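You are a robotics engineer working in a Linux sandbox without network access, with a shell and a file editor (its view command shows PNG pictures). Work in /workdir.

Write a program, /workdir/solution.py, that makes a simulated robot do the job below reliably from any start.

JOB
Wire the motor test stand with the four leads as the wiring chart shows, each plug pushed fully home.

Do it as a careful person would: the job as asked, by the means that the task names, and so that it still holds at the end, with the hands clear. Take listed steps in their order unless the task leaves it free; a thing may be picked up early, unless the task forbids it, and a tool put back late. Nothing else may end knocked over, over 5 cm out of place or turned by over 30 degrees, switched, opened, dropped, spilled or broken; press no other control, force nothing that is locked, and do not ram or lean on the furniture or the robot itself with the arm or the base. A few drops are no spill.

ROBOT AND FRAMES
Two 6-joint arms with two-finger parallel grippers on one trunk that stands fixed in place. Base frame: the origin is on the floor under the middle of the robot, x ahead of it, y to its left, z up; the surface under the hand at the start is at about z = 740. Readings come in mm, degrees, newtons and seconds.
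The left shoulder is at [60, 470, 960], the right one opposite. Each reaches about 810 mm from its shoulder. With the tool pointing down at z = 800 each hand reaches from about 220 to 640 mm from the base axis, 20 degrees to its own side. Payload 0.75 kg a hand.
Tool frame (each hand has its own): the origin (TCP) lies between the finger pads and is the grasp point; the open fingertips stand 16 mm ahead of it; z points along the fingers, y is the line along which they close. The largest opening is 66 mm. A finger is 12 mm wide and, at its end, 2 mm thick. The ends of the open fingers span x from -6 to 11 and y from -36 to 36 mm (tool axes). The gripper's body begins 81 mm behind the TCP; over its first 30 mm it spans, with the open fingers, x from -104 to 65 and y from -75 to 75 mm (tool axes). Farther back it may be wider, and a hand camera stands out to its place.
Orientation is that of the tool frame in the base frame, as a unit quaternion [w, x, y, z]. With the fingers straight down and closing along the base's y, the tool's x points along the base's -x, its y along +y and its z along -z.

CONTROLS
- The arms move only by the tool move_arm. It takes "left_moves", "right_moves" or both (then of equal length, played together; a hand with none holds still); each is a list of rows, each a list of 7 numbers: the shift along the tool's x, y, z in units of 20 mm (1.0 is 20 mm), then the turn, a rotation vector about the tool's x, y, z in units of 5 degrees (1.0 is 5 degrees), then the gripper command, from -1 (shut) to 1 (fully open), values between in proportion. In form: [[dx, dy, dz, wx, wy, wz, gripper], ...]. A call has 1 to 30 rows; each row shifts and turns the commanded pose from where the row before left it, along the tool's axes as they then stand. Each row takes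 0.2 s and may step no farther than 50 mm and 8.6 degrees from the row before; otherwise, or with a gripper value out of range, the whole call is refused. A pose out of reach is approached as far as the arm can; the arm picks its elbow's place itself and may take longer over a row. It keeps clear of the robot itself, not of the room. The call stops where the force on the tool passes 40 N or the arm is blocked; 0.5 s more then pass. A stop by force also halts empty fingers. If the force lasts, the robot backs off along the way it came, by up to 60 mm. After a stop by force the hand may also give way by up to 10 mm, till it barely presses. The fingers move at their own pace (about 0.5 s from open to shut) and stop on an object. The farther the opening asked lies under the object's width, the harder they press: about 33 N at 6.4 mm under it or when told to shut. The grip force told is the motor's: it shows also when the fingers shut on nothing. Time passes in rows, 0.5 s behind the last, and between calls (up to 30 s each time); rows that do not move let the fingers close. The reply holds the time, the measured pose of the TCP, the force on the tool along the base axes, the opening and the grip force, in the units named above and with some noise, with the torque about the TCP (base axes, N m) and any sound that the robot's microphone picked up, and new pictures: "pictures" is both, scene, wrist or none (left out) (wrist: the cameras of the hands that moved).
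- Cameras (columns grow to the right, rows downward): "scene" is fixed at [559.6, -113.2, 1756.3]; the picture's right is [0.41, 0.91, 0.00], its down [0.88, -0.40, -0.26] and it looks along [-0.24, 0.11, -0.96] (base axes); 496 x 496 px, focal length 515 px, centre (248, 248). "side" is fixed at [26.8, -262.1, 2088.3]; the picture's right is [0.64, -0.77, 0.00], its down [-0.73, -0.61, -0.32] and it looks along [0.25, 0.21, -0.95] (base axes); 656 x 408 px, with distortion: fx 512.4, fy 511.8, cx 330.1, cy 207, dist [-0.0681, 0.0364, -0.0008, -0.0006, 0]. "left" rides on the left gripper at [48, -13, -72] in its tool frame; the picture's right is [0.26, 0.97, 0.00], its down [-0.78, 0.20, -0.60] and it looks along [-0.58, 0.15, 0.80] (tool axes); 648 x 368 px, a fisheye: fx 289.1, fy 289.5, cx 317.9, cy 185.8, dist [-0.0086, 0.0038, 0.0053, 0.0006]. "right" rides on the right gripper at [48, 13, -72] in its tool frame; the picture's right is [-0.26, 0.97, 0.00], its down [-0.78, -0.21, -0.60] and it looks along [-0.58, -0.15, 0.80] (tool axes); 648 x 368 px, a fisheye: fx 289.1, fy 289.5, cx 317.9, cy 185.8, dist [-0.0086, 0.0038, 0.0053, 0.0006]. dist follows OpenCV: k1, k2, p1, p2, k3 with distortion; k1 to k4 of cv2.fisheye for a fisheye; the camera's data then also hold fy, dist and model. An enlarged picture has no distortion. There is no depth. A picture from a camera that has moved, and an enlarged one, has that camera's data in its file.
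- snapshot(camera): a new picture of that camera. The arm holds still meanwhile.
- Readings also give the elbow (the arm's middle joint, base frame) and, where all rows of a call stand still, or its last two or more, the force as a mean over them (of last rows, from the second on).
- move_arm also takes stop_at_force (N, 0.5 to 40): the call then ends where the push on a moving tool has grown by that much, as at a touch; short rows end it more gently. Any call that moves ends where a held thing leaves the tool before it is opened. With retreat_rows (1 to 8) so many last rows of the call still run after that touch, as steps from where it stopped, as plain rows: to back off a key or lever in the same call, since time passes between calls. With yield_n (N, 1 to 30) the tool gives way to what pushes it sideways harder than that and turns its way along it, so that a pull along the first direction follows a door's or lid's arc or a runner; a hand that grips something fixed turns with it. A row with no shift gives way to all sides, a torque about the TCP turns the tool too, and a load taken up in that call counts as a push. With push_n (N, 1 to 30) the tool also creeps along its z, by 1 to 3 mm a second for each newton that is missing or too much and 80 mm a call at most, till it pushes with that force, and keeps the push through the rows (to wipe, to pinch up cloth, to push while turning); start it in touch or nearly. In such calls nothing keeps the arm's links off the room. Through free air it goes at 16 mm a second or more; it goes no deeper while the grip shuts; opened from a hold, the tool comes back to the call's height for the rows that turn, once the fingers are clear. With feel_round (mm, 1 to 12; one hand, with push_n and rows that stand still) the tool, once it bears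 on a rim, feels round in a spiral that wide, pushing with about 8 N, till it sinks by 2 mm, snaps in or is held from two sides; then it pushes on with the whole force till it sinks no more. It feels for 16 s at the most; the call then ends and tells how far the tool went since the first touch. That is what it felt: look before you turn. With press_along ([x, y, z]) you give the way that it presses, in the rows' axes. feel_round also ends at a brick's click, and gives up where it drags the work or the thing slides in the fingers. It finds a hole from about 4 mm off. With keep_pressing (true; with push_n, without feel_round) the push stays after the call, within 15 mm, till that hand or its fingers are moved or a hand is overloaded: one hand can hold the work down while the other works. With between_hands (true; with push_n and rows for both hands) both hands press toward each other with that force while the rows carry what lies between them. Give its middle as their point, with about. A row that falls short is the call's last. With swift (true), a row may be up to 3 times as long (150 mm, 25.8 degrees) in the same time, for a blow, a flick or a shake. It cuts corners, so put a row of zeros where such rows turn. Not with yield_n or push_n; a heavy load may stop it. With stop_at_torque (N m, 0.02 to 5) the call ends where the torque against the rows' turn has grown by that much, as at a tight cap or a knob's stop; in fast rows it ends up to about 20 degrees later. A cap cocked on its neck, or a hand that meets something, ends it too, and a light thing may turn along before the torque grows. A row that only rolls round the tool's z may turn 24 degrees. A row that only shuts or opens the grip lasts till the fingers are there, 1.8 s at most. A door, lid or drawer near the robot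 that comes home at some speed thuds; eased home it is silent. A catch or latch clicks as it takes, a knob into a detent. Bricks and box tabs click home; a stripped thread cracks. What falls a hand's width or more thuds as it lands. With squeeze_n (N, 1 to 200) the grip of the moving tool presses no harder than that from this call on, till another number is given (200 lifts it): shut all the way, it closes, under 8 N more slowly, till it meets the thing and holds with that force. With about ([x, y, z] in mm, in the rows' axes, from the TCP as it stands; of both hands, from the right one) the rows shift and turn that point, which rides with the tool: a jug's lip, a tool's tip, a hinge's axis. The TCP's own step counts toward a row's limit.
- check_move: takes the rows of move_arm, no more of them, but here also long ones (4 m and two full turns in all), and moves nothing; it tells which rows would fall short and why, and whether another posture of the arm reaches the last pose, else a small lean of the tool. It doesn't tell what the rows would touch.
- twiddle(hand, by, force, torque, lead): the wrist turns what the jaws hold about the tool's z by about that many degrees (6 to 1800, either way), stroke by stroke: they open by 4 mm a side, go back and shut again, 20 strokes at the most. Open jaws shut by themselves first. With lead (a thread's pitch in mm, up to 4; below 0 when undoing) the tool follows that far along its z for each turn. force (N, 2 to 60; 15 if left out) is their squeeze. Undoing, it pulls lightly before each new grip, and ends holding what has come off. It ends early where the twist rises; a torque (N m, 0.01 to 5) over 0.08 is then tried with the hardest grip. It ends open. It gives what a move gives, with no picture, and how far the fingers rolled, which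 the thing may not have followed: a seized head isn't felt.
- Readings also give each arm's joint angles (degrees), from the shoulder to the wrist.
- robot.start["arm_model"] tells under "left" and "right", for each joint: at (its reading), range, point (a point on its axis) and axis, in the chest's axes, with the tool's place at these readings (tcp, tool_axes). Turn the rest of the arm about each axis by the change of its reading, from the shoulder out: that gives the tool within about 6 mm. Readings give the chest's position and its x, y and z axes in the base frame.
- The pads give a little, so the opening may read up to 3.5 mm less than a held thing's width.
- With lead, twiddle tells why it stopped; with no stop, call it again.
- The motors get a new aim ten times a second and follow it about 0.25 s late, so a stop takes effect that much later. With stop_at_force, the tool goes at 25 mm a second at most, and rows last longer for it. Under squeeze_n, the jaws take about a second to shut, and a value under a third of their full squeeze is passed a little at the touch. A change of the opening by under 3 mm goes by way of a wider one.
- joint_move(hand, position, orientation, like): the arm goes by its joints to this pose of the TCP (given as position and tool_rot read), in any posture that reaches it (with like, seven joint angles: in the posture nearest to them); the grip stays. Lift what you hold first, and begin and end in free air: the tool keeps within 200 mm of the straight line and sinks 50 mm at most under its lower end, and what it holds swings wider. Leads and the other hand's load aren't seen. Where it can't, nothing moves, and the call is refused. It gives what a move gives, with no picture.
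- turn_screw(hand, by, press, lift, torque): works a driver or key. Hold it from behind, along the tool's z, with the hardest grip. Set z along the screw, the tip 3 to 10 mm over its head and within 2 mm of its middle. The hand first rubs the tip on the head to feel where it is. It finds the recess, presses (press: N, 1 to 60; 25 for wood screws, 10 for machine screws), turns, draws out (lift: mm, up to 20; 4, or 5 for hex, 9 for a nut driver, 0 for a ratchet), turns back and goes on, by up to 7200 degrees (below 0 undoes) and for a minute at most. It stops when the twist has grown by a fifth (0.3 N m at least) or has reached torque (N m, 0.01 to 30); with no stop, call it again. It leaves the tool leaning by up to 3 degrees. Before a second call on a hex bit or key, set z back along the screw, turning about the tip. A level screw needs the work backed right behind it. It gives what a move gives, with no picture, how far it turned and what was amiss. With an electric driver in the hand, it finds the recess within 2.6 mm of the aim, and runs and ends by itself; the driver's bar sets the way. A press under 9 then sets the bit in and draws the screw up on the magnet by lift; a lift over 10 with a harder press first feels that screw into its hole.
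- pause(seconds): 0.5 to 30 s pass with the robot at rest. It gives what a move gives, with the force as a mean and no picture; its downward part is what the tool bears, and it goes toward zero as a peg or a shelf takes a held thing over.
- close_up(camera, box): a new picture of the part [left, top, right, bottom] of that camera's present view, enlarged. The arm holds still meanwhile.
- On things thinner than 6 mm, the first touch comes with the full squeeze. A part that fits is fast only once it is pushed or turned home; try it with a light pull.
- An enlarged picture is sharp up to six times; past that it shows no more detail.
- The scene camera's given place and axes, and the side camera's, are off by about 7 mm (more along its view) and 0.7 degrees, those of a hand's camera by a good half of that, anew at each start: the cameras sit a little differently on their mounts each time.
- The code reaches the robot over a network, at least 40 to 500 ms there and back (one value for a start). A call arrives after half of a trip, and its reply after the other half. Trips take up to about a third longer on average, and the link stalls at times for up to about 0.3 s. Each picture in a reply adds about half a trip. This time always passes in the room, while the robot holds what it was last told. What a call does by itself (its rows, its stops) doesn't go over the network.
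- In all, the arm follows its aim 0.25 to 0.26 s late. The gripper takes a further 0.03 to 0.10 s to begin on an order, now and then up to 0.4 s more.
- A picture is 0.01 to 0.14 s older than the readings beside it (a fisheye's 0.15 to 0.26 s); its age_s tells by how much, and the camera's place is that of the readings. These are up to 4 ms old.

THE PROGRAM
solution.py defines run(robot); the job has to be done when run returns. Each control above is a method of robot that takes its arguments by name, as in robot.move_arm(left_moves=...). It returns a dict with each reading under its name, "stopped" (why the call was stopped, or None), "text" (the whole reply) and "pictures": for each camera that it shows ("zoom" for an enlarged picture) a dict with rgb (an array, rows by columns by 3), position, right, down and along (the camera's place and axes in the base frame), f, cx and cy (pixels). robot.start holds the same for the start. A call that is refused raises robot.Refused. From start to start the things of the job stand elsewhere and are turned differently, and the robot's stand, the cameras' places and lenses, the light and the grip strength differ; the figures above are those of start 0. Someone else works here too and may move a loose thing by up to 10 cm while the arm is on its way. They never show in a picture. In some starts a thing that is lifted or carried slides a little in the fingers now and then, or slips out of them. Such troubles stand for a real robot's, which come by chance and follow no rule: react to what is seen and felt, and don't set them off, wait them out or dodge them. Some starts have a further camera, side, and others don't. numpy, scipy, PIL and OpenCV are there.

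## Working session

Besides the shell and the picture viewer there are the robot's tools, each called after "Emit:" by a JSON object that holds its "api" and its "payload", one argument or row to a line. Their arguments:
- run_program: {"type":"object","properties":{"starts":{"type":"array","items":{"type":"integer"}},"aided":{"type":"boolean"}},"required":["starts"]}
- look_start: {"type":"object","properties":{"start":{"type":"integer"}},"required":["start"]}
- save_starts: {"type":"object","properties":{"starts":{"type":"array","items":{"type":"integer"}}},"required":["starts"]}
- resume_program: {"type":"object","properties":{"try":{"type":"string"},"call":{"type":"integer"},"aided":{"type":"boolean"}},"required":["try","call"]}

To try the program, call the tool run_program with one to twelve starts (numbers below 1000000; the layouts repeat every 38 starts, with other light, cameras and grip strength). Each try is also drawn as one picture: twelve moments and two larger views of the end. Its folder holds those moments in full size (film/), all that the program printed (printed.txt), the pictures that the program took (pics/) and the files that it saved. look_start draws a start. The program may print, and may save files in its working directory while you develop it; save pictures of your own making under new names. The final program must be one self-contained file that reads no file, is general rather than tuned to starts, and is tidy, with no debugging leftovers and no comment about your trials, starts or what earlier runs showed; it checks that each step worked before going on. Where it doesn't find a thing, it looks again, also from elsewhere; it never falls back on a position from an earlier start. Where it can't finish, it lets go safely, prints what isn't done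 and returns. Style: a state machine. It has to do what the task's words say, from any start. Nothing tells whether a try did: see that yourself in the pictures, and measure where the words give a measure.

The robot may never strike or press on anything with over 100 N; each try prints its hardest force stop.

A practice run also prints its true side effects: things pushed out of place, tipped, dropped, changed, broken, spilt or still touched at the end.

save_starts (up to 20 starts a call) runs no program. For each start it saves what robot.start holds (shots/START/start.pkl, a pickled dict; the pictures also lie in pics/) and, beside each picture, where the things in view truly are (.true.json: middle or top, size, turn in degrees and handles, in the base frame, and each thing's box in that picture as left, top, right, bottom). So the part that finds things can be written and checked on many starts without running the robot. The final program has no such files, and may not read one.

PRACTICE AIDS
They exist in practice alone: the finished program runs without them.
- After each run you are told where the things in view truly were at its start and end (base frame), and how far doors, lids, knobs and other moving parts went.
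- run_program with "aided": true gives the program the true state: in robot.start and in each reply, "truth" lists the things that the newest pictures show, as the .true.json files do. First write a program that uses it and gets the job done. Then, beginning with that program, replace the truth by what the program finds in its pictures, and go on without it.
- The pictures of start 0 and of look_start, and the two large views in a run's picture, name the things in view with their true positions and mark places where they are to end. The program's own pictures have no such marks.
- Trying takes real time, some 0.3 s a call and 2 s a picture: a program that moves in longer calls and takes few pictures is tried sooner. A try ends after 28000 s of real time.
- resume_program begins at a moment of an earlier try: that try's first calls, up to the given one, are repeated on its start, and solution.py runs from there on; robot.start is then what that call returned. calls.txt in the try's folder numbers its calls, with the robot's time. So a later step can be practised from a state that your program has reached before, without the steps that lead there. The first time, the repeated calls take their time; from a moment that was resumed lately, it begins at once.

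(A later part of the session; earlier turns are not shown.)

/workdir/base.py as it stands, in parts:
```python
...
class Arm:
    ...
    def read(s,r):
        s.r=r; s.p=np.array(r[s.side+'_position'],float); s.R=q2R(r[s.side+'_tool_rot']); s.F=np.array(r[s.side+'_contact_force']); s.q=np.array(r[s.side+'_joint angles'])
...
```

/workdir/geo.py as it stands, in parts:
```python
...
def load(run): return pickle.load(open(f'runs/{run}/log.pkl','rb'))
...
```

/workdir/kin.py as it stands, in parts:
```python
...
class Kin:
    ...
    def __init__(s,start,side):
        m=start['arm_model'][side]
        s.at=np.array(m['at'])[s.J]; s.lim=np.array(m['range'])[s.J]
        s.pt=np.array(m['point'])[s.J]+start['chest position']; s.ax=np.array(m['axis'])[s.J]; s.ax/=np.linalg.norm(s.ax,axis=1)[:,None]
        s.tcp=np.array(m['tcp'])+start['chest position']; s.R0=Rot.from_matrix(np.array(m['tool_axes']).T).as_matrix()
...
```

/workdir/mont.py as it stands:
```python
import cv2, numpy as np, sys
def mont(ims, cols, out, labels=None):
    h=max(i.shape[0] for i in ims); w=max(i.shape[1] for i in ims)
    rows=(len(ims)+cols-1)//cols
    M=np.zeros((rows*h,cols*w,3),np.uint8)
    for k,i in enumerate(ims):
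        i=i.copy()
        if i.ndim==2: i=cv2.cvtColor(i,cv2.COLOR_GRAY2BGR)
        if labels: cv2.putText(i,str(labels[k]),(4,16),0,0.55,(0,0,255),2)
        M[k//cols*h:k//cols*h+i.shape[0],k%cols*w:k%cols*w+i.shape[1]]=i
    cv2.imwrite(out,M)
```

View /workdir/v/a.png

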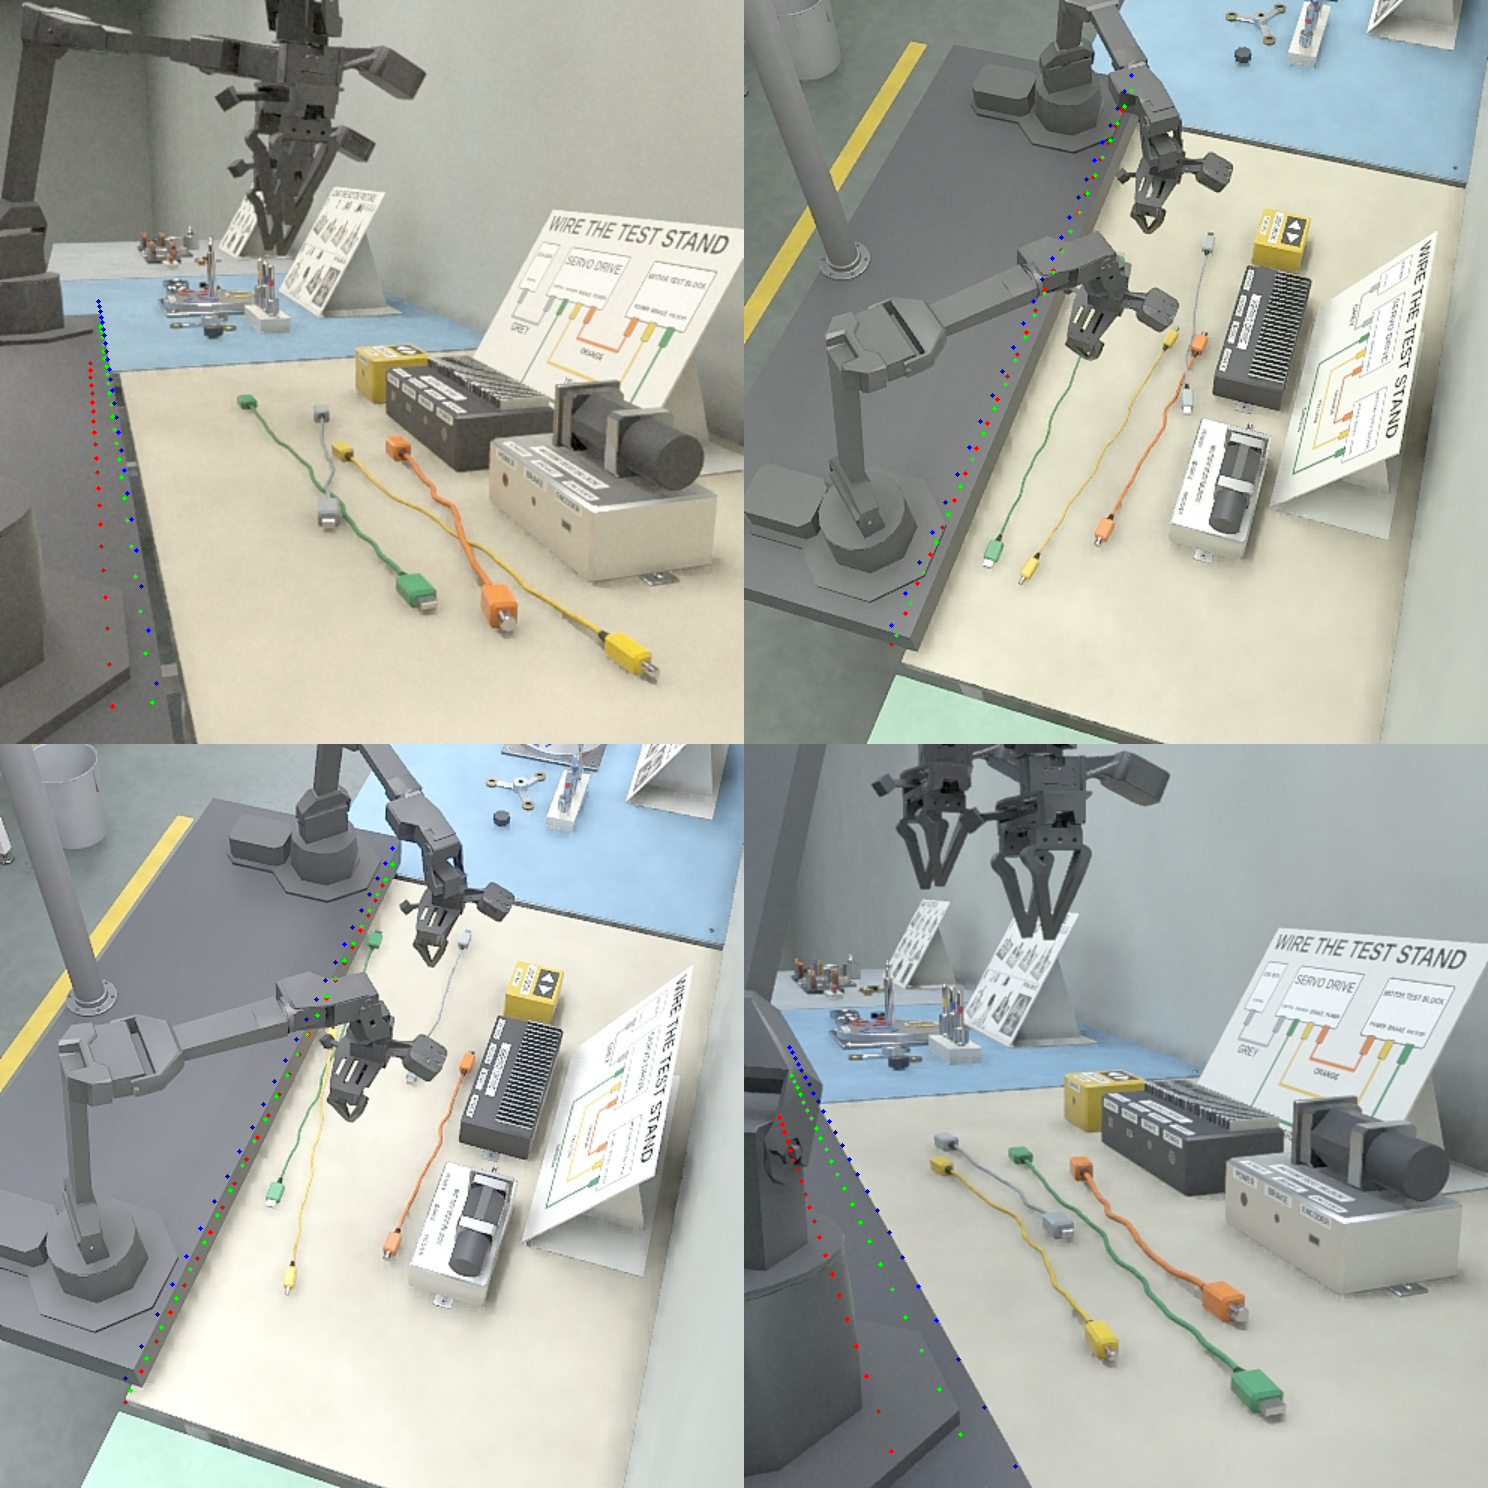

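```bash
mkdir -p /workdir/parts; cd /workdir; cat > parts/p1_geometry.py <<'E'
"""Wires the motor test stand: four leads, eight plugs, each pushed fully home.

The arms' readings are only roughly true, so all fine work is guided by the hand cameras: edge
models of the fingers, plugs and devices are fitted to enlarged pictures. Lengths are in mm and
angles in degrees; a pose is a 4 x 4 matrix.
"""
import itertools
from dataclasses import dataclass, field

import cv2
import numpy as np
from scipy.spatial import ConvexHull
from scipy.spatial.transform import Rotation

# ---------------------------------------------------------------------------- geometry

X, Y, Z = np.eye(3)
inv = np.linalg.inv
norm = np.linalg.norm


def pose(shift=(0, 0, 0), turn=(0, 0, 0)):
    """The pose with this origin and this rotation vector."""
    result = np.eye(4)
    result[:3, :3] = cv2.Rodrigues(np.radians(np.array(turn, float)))[0]
    result[:3, 3] = shift
    return result


def turn_of(frame):
    return Rotation.from_matrix(frame[:3, :3]).as_rotvec(degrees=True)


def heading(frame):
    """The direction of a pose's x axis, seen from above."""
    return np.degrees(np.arctan2(frame[1, 0], frame[0, 0]))


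def place(frame, points):
    return np.asarray(points, float) @ frame[:3, :3].T + frame[:3, 3]


def moved(frame, shift):
    """The pose, shifted along the base's axes."""
    return pose(shift) @ frame


def unit(vectors):
    return vectors / np.maximum(norm(vectors, axis=-1, keepdims=True), 1e-9)


def wrapped(angle):
    return (angle + 180) % 360 - 180


def corners(*spans):
    return np.array(list(itertools.product(*spans)), float)


class Solid:
    """A convex body, with its faces' planes and its edges."""

    def __init__(self, points):
        self.points = np.array(points, float)
        hull = ConvexHull(self.points)
        self.planes = np.unique(hull.equations.round(5), axis=0)
        edges = [(np.intersect1d(hull.simplices[i], hull.simplices[j]), (i, j))
                 for i, others in enumerate(hull.neighbors) for j in others
                 if i < j and hull.equations[i, :3] @ hull.equations[j, :3] < 0.9995]
        self.edges = self.points[np.array([ends for ends, _ in edges])]
        self.edge_faces = hull.equations[np.array([faces for _, faces in edges]), :3]

    def hides(self, eye, points, margin=0.0):
        """Which points lie behind the body, grown by the margin, as seen from the eye."""
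        start = self.planes[:, :3] @ eye + self.planes[:, 3] - margin
        rate = (points - eye) @ self.planes[:, :3].T
        crossing = -start / np.where(np.abs(rate) < 1e-9, 1e-9, rate)
        enters = np.where(rate < 0, crossing, 0).max(axis=1)
        leaves = np.where(rate >= 0, crossing, 1).min(axis=1)
        return np.maximum(enters, 0) < np.minimum(leaves, 1)

    def seen_edges(self, eye):
        """The edges on the outline (the body lies on the side of edge x sight line), and the creases."""
        sight = self.edges[:, 0] - eye
        facing = (np.einsum("efk,ek->ef", self.edge_faces, sight) < 0).sum(axis=1)
        outline = self.edges[facing == 1].copy()
        side = np.cross(outline[:, 1] - outline[:, 0], outline[:, 0] - eye)
        wrong = np.einsum("ek,ek->e", side, self.points.mean(axis=0) - outline[:, 0]) < 0
        outline[wrong] = outline[wrong, ::-1]
        return outline, self.edges[facing == 2]


def octagon(width, height, chamfer):
    y, z = width / 2, height / 2
    quarter = [(y, z - chamfer), (y - chamfer, z)]
    return np.array([(a * p, b * q) for a, b in corners((-1, 1), (-1, 1)) for p, q in quarter])


def outline_of(size, sides=24):
    """A circle (one number: its diameter) or a rectangle (two numbers), counterclockwise."""
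    if len(size) == 2:
        return np.array([(1, 1), (-1, 1), (-1, -1), (1, -1)]) * np.array(size) / 2
    angles = np.arange(sides) * 2 * np.pi / sides
    return np.c_[np.cos(angles), np.sin(angles)] * size[0] / 2


def loft(*sections):
    """The convex body through these (x, cross-section) pairs."""
    return Solid(np.concatenate([np.c_[np.full(len(shape), x), shape] for x, shape in sections]))


def loop(points):
    """The edges of a closed polygon."""
    return np.stack([points, np.roll(points, -1, axis=0)], axis=1)

E
cat > parts/p3_fit.py <<'E'

# ---------------------------------------------------------------------------- pictures

BRIGHT, DARK, EITHER, RIM, CREASE = range(5)
"""Kinds of edge: brighter or darker inside, of unknown contrast, and a plug's outline or crease."""


class Picture:
    """An enlarged picture from a hand camera, with the pose of the tool that took it."""

    def __init__(self, data, tool, mount, opening, white):
        self.rgb = data["rgb"].astype(np.float32)
        self.f, self.centre = data["f"], np.array([data["cx"], data["cy"]]) - 0.5
        self.tool, self.camera, self.opening, self.white = tool, tool @ mount, opening, white
        self.eye = self.camera[:3, 3]
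        smooth = cv2.GaussianBlur(self.rgb, (0, 0), 1.0)
        self.slopes = [cv2.Sobel(smooth, cv2.CV_32F, *axis) / 8 for axis in ((1, 0), (0, 1))]
        self.noise = max(0.15, 1.5 * float(np.median(np.abs(self.slopes[0].mean(axis=2)))))
        self.colours = cv2.GaussianBlur(self.rgb, (0, 0), 1.3)

    def project(self, points):
        local = (points - self.eye) @ self.camera[:3, :3]
        return self.f * local[..., :2] / np.maximum(local[..., 2:], 1.0) + self.centre

    def shows(self, points, border=3):
        pixels = self.project(points)
        ahead = (points - self.eye) @ self.camera[:3, 2] > 5
        return ahead & (pixels >= border).all(axis=-1) & (pixels < len(self.rgb) - border).all(axis=-1)

    def scale_at(self, point):
        """Pixels to a millimetre at this point."""
        return self.f / max((point - self.eye) @ self.camera[:3, 2], 1.0)

    def fingers(self, margin):
        """The hand's own fingers, as things that hide others."""
        return [(FINGERS[side], self.tool @ pose(side * Y * self.opening / 2), margin) for side in (-1, 1)]

    def hidden(self, points, screens):
        """Which points lie behind any of the screens: (solid, its pose, margin)."""
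        result = np.zeros(len(points), bool)
        for solid, frame, margin in screens:
            back = inv(frame)
            result |= solid.hides(place(back, self.eye), place(back, points), margin)
        return result

    def lead_mask(self, colour):
        return colour_mask(self.colours, self.white, colour)


def sample(image, pixels):
    pixels = pixels.astype(np.float32)
    return cv2.remap(image, pixels[..., 0], pixels[..., 1], cv2.INTER_LINEAR, borderMode=cv2.BORDER_REPLICATE)


def colour_mask(rgb, white, colour):
    """How well each pixel has a lead's colour (0 to 1), judged against the table's colour."""
    relative = (rgb + 4) / (white + 4)
    red, blue = np.log(relative[..., 0] / relative[..., 1]), np.log(relative[..., 2] / relative[..., 1])
    level = relative.max(axis=-1)
    tests = {
        "orange": [(red - 0.24) / 0.08, (red + 0.25 * blue + 0.0) / 0.08, (level - 0.26) / 0.06],
        "yellow": [(-blue - 0.3) / 0.1, (-0.25 * blue - red + 0.04) / 0.08, (red + 0.18) / 0.08, (level - 0.26) / 0.06],
        "green": [(-red - 0.27) / 0.1, (-blue + 0.02) / 0.06, (level - 0.17) / 0.05],
        "grey": [(blue - red - 0.13) / 0.07, (blue - 0.06) / 0.05, (red + 0.28) / 0.08, (level - 0.33) / 0.08],
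    }[colour]
    return np.clip(0.5 + 0.5 * np.min(tests, axis=0), 0, 1).astype(np.float32)


@dataclass
class Marks:
    """Points along a model's visible edges, with each edge's inward direction in the picture."""
    points: np.ndarray
    pixels: np.ndarray
    inward: np.ndarray
    kinds: np.ndarray


def marks_of(picture, frame, groups, spacing):
    """Spreads marks over groups of edges: (edges in the model's axes, kind, screens)."""
    found = []
    for edges, kind, screens in groups:
        ends = place(frame, edges)
        span = np.diff(picture.project(ends), axis=1)[:, 0]
        counts = np.clip(np.round(norm(span, axis=1) / spacing), 0, 60).astype(int)
        counts[norm(span, axis=1) > spacing / 4] = np.maximum(counts, 1)[norm(span, axis=1) > spacing / 4]
        which = np.repeat(np.arange(len(ends)), counts)
        share = (np.arange(len(which)) - np.repeat(np.cumsum(counts) - counts, counts) + 0.5) / counts[which]
        points = ends[which, 0] + share[:, None] * (ends[which, 1] - ends[which, 0])
        along = unit(picture.project(points + 0.1 * unit(ends[which, 1] - ends[which, 0])) - picture.project(points))
        keep = picture.shows(points) & ~picture.hidden(points, screens)
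        found.append((points[keep], (along[:, ::-1] * (1, -1))[keep], np.full(keep.sum(), kind)))
    points, inward, kinds = (np.concatenate(part) for part in zip(*found))
    return Marks(points, picture.project(points), inward, kinds)


def edge_strength(picture, marks, pixels):
    """How strongly the picture shows each mark's kind of edge at these pixels (marks x places x 2)."""
    dx, dy = (sample(slope, pixels) for slope in picture.slopes)
    nx, ny = marks.inward[:, 0, None, None], marks.inward[:, 1, None, None]
    across, along = dx * nx + dy * ny, dx * ny - dy * nx
    sign = np.select([marks.kinds == BRIGHT, marks.kinds == DARK], [1, -1], 0)[:, None]
    strength = np.where(sign != 0, sign * across.mean(axis=2), np.sqrt((across ** 2).mean(axis=2)))
    return strength, np.sqrt((along ** 2).mean(axis=2))


def edges_near(picture, marks, reach, mask):
    """The edges that each mark could belong to: their offsets along its inward direction, and weights."""
    steps = np.arange(-reach - 1, reach + 2.0)
    line = marks.pixels[:, None] + steps[None, :, None] * marks.inward[:, None]
    tangent = marks.inward[:, None, ::-1] * (1, -1)
    strength, skew = np.mean([edge_strength(picture, marks, line + k * tangent) for k in (-2.5, 0, 2.5)], axis=0)
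    before, middle, after = strength[:, :-2], strength[:, 1:-1], strength[:, 2:]
    peak = (middle > before) & (middle >= after)
    offsets = steps[1:-1] + np.where(peak, 0.5 * (after - before) / np.maximum(2 * middle - before - after, 1e-6), 0)
    clear = np.maximum(middle - skew[:, 1:-1] - picture.noise, 0)
    weights = peak * clear / (clear + 4 * picture.noise)
    if mask is not None:
        inner, outer = (sample(mask, line[:, 1:-1] + k * marks.inward[:, None]) for k in (3, -3))
        weights *= np.where((marks.kinds == RIM)[:, None], np.clip(1.5 * (inner - outer) + 0.05 * inner, 0, 1), 1)
        weights *= np.where((marks.kinds == CREASE)[:, None], np.maximum(inner, outer), 1)
    return offsets, weights


@dataclass
class Fit:
    """A fitted pose, with the marks used and how far each was confirmed by an edge (0 to 1)."""
    frame: np.ndarray
    marks: Marks
    confirmed: np.ndarray
    cost: float = 0.0

    def share(self, *kinds):
        chosen = np.isin(self.marks.kinds, kinds) if kinds else np.ones(len(self.confirmed), bool)
        return float(self.confirmed[chosen].mean()) if chosen.sum() >= 6 else 0.0


def fit_edges(picture, model, start, expected, pivot, spread, reaches, mask=None):
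    """Fits a model's pose to a picture's edges, beginning at the pose start.

    model(picture, frame, reach) gives the groups of edges. The pose is held near the expected one:
    spread says how far it may be shifted along, and turned about, the axes of the pose pivot.
    """
    frame, back, stiffness = start, inv(pivot), 1 / np.array(spread, float) ** 2
    for reach in reaches:
        marks = marks_of(picture, frame, model(picture, frame, reach), 7)
        if len(marks.points) < 12:
            return Fit(frame, marks, np.zeros(len(marks.points)))
        offsets, weights = edges_near(picture, marks, reach, mask)
        nudges = [pivot @ pose(row[:3], row[3:]) @ back for row in 0.01 * np.eye(6)]
        rates = np.stack([((picture.project(place(nudge, marks.points)) - marks.pixels) * marks.inward).sum(axis=1)
                          for nudge in nudges], axis=1) / 0.01
        change = back @ frame @ inv(expected) @ pivot
        so_far, step = np.r_[change[:3, 3], turn_of(change)], np.zeros(6)
        for width in np.geomspace(reach / 2, max(reach / 6, 0.7), 8):
            pull = weights * np.exp(-0.5 * ((offsets - (rates @ step)[:, None]) / width) ** 2)
            total = pull.sum(axis=1)
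            goal, trust = (pull * offsets).sum(axis=1) / (total + 1e-9), total / (total + 0.15)
            weighted = rates.T * trust / (1 + 0.2 * width ** 2)
            step = np.linalg.solve(weighted @ rates + np.diag(stiffness), weighted @ goal - stiffness * so_far)
        frame = pivot @ pose(step[:3], step[3:]) @ back @ frame
    near = np.abs(offsets - (rates @ step)[:, None]) < 1.3
    return Fit(frame, marks, np.clip(3 * (weights * near).max(axis=1), 0, 1), float((so_far + step) ** 2 @ stiffness))

E
cat > calplug.py <<'E'
import pickle,sys
exec(open('parts/p1_geometry.py').read()); exec(open('parts/p3_fit.py').read())
from mont import mont
from scipy.optimize import least_squares
np.set_printoptions(precision=2,suppress=True,linewidth=160)
def campose(c):
    T=np.eye(4); T[:3,:3]=Rotation.from_matrix(np.array([c['right'],c['down'],c['along']]).T).as_matrix(); T[:3,3]=c['position']; return T
def draw(pic,marks,conf=None,s=1):
    im=(255*(pic.rgb[...,::-1]/255)**.8).astype(np.uint8).copy()
    for i,p in enumerate(marks.pixels):
        cv2.circle(im,(int(p[0]*16),int(p[1]*16)),20,(0,255,0) if conf is None or conf[i]>.5 else (0,0,255),-1,cv2.LINE_AA,4)
    return im
def solids(d,rnd):
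    W,H,c,Lb,e,ei,tw,th,Lt,tc,b0,b1,Lbt,c2=d
    body=loft((0,octagon(W-2*ei,H-2*ei,c2)),(-e,octagon(W,H,c)),(-Lb+e,octagon(W,H,c)),(-Lb,octagon(W-2*ei,H-2*ei,c2)))
    sz=np.array([tw] if rnd else [tw,th])
    tip=loft((0,outline_of(sz)),(Lt-tc,outline_of(sz)),(Lt,outline_of(sz-2*tc)))
    boot=loft((-Lb,outline_of([b0])),(-Lb-Lbt,outline_of([b1])))
    return body,tip,boot
def mk(d,rnd):
    body,tip,boot=solids(d,rnd)
    cable=loft((-d[3]-d[12],outline_of([7])),(-d[3]-d[12]-25,outline_of([12])))
    def model(pic,frame,reach):
        eye=place(inv(frame),pic.eye); o,c=body.seen_edges(eye)
        g=[(o,RIM,[(boot,frame,.4),(tip,frame,.2),(cable,frame,0)])]
        if reach<10:
            g.append((c,CREASE,[(boot,frame,.4),(tip,frame,.2),(cable,frame,0)]))
        if reach<17:
            g.append((tip.seen_edges(eye)[0],EITHER,[(body,frame,.3)]))
            g.append((boot.seen_edges(eye)[0],DARK,[(body,frame,-.3),(cable,frame,0)]))
        return g
    return model
if __name__=='__main__':
    L=pickle.load(open('runs/005_start9/log.pkl','rb'))
    white=np.median(L[0]['rgb'][:100,:200].reshape(-1,3),0)
    D={'orange':[21,21,2.5,34,2,2,12,12,12,.5,11,8,13,2],'grey':[21,17,2.5,34,2,2,13,9,11,.5,10,7,13,2],'yellow':[16,16,2.5,34,2,2,7.5,7.5,12,.5,10,7,13,2],'green':[23,14,2.5,34,2,2,15,6,11,.5,10,7,13,2]}
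    yaw={'orange':82,'grey':100,'yellow':101,'green':88}
    ims=[];P={}
    for col in D:
        rnd=col in('orange','yellow'); d=np.array(D[col],float); pics=[];T=[]
        for i,c in enumerate(L):
            if c['tag']==col+' plug' or (col=='orange' and i in(3,5)):
                pic=Picture(c,campose(c),np.eye(4),66,white); m=pic.lead_mask(col)
                dt=cv2.distanceTransform(np.pad((m>.5).astype(np.uint8),1),cv2.DIST_L2,5)[1:-1,1:-1]; v,u=np.nonzero(dt>.85*dt.max())
                r=pic.camera[:3,:3]@np.r_[(np.array([u.mean(),v.mean()])-pic.centre)/pic.f,1]; p=pic.eye+r*(749-pic.eye[2])/r[2]
                best=None
                for dx in(-8,0,8):
                  for dz in (-8,0,8):
                    C=pose(p+unit(r)*dz,[0,0,yaw[col]])@pose([dx,0,0]); T0=C@pose([17,0,0])
                    f=fit_edges(pic,mk(d,rnd),T0,T0,C,[20,20,20,5,5,10],[60,40,25,16,9,5],m)
                    if best is None or f.confirmed.sum()>best.confirmed.sum(): best=f
                pics.append((pic,m)); T.append(best.frame)
        for it in range(5):
            obs=[]
            for k,(pic,m) in enumerate(pics):
                f=fit_edges(pic,mk(d,rnd),T[k],T[k],T[k],[20,20,20,5,5,10],[9,9 if it<2 else 5],m); T[k]=f.frame
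                M=marks_of(pic,T[k],mk(d,rnd)(pic,T[k],5),7); off,w=edges_near(pic,M,9 if it<3 else 4,m)
                sc=w*np.exp(-.5*(off/(5 if it<3 else 2))**2); j=sc.argmax(1); ok=sc.max(1)>.15
                # each mark as a mix of two model vertices
                S=solids(d,rnd); V=np.concatenate([s.points for s in S]); loc=place(inv(T[k]),M.points)
                E=np.concatenate([s.edges for s in S]); idx=np.array([[np.argmin(norm(V-p,axis=1)) for p in e] for e in E])
                dirs=E[:,1]-E[:,0]; t=np.clip(((loc[:,None]-E[:,0])*dirs).sum(2)/(dirs**2).sum(1),0,1); dist=norm(E[:,0]+t[...,None]*dirs-loc[:,None],axis=2); e=dist.argmin(1)
                obs.append((idx[e][ok],t[np.arange(len(e)),e][ok],(M.pixels+off[np.arange(len(j)),j][:,None]*M.inward)[ok],M.inward[ok]))
                if it==4: ims.append(cv2.resize(draw(pic,f.marks,f.confirmed),(486,486),interpolation=cv2.INTER_AREA)); print('  ',round(f.share(),2),T[k][:3,3],turn_of(pose(turn=[0,0,-heading(T[k])])@T[k]))
            def res(x):
                dd=x[:14]; V=np.concatenate([s.points for s in solids(dd,rnd)]); r=[]
                for k,(idx,t,px,n) in enumerate(obs):
                    e=x[14+6*k:20+6*k]; Pp=place(T[k]@pose(e[:3],e[3:]),V[idx[:,0]]*(1-t[:,None])+V[idx[:,1]]*t[:,None])
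                    r.append(((pics[k][0].project(Pp)-px)*n).sum(1))
                return np.concatenate(r+[[(dd[0]-D[col][0])*300],(dd-D[col])*.3])
            s=least_squares(res,np.r_[d,np.zeros(6*len(T))],loss='soft_l1',max_nfev=12); d=s.x[:14]
            for k in range(len(T)): e=s.x[14+6*k:20+6*k]; T[k]=T[k]@pose(e[:3],e[3:])
        print(col,'W,H,c,Lb,e,ei,tw,th,Lt,tc,b0,b1,Lbt,c2',d,np.median(abs(s.fun)))
    mont(ims,4,'v/a.png')
E
time python3 calplug.py
```

```text
   0.87 [446.75 158.75 742.72] [ 1.1  -3.49  0.03]
   0.89 [465.79 150.44 760.5 ] [-2.51 -3.12 -0.07]
   0.92 [456.96 155.66 755.83] [ 0.43 -3.53  0.01]
   0.88 [448.68 167.51 747.  ] [ 3.86 -6.2   0.21]
   0.91 [448.16 156.15 750.02] [ 1.35 -2.09  0.02]
orange W,H,c,Lb,e,ei,tw,th,Lt,tc,b0,b1,Lbt,c2 [21.   20.93  2.5  34.05  2.51  2.55 11.98 12.   11.03  0.03 11.09  7.59 11.91  1.82] 0.11043154331410238
   0.85 [341.   337.75 753.21] [-0.28 -3.24 -0.01]
   0.78 [349.46 338.39 758.61] [-0.07 -3.95 -0.  ]
   0.84 [331.8  325.74 748.67] [ 1.1   0.13 -0.  ]
grey W,H,c,Lb,e,ei,tw,th,Lt,tc,b0,b1,Lbt,c2 [21.   17.34  2.56 34.68  2.57  2.57 11.96  7.97 11.2   0.95  9.77  6.1  12.18  1.82] 0.10046299902172501
   0.93 [312.65 230.19 755.26] [-1.27 -3.51 -0.04]
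   0.87 [320.5  228.77 759.85] [-0.83 -3.71 -0.03]
   0.96 [300.53 227.36 749.21] [ 0.99 -1.47  0.01]
yellow W,H,c,Lb,e,ei,tw,th,Lt,tc,b0,b1,Lbt,c2 [16.   16.03  2.5  34.01  2.52  2.54  6.99  7.5  10.99  0.01  9.55  5.71 12.63  1.57] 0.08216897069099535
   0.79 [411.43 247.01 752.58] [ 0.42 -3.08  0.01]
   0.8 [420.22 246.19 757.86] [ 0.54 -3.57  0.02]
   0.38 [403.35 240.04 742.49] [-5.13  4.21  0.19]
green W,H,c,Lb,e,ei,tw,th,Lt,tc,b0,b1,Lbt,c2 [23.   13.93  2.47 34.09  2.51  2.51 13.99  5.04 10.18 -0.04  9.81 -7.69 14.82  1.63] 0.18018870886452207
real	0m32.751s
user	0m39.031s
sys	0m0.653s
```

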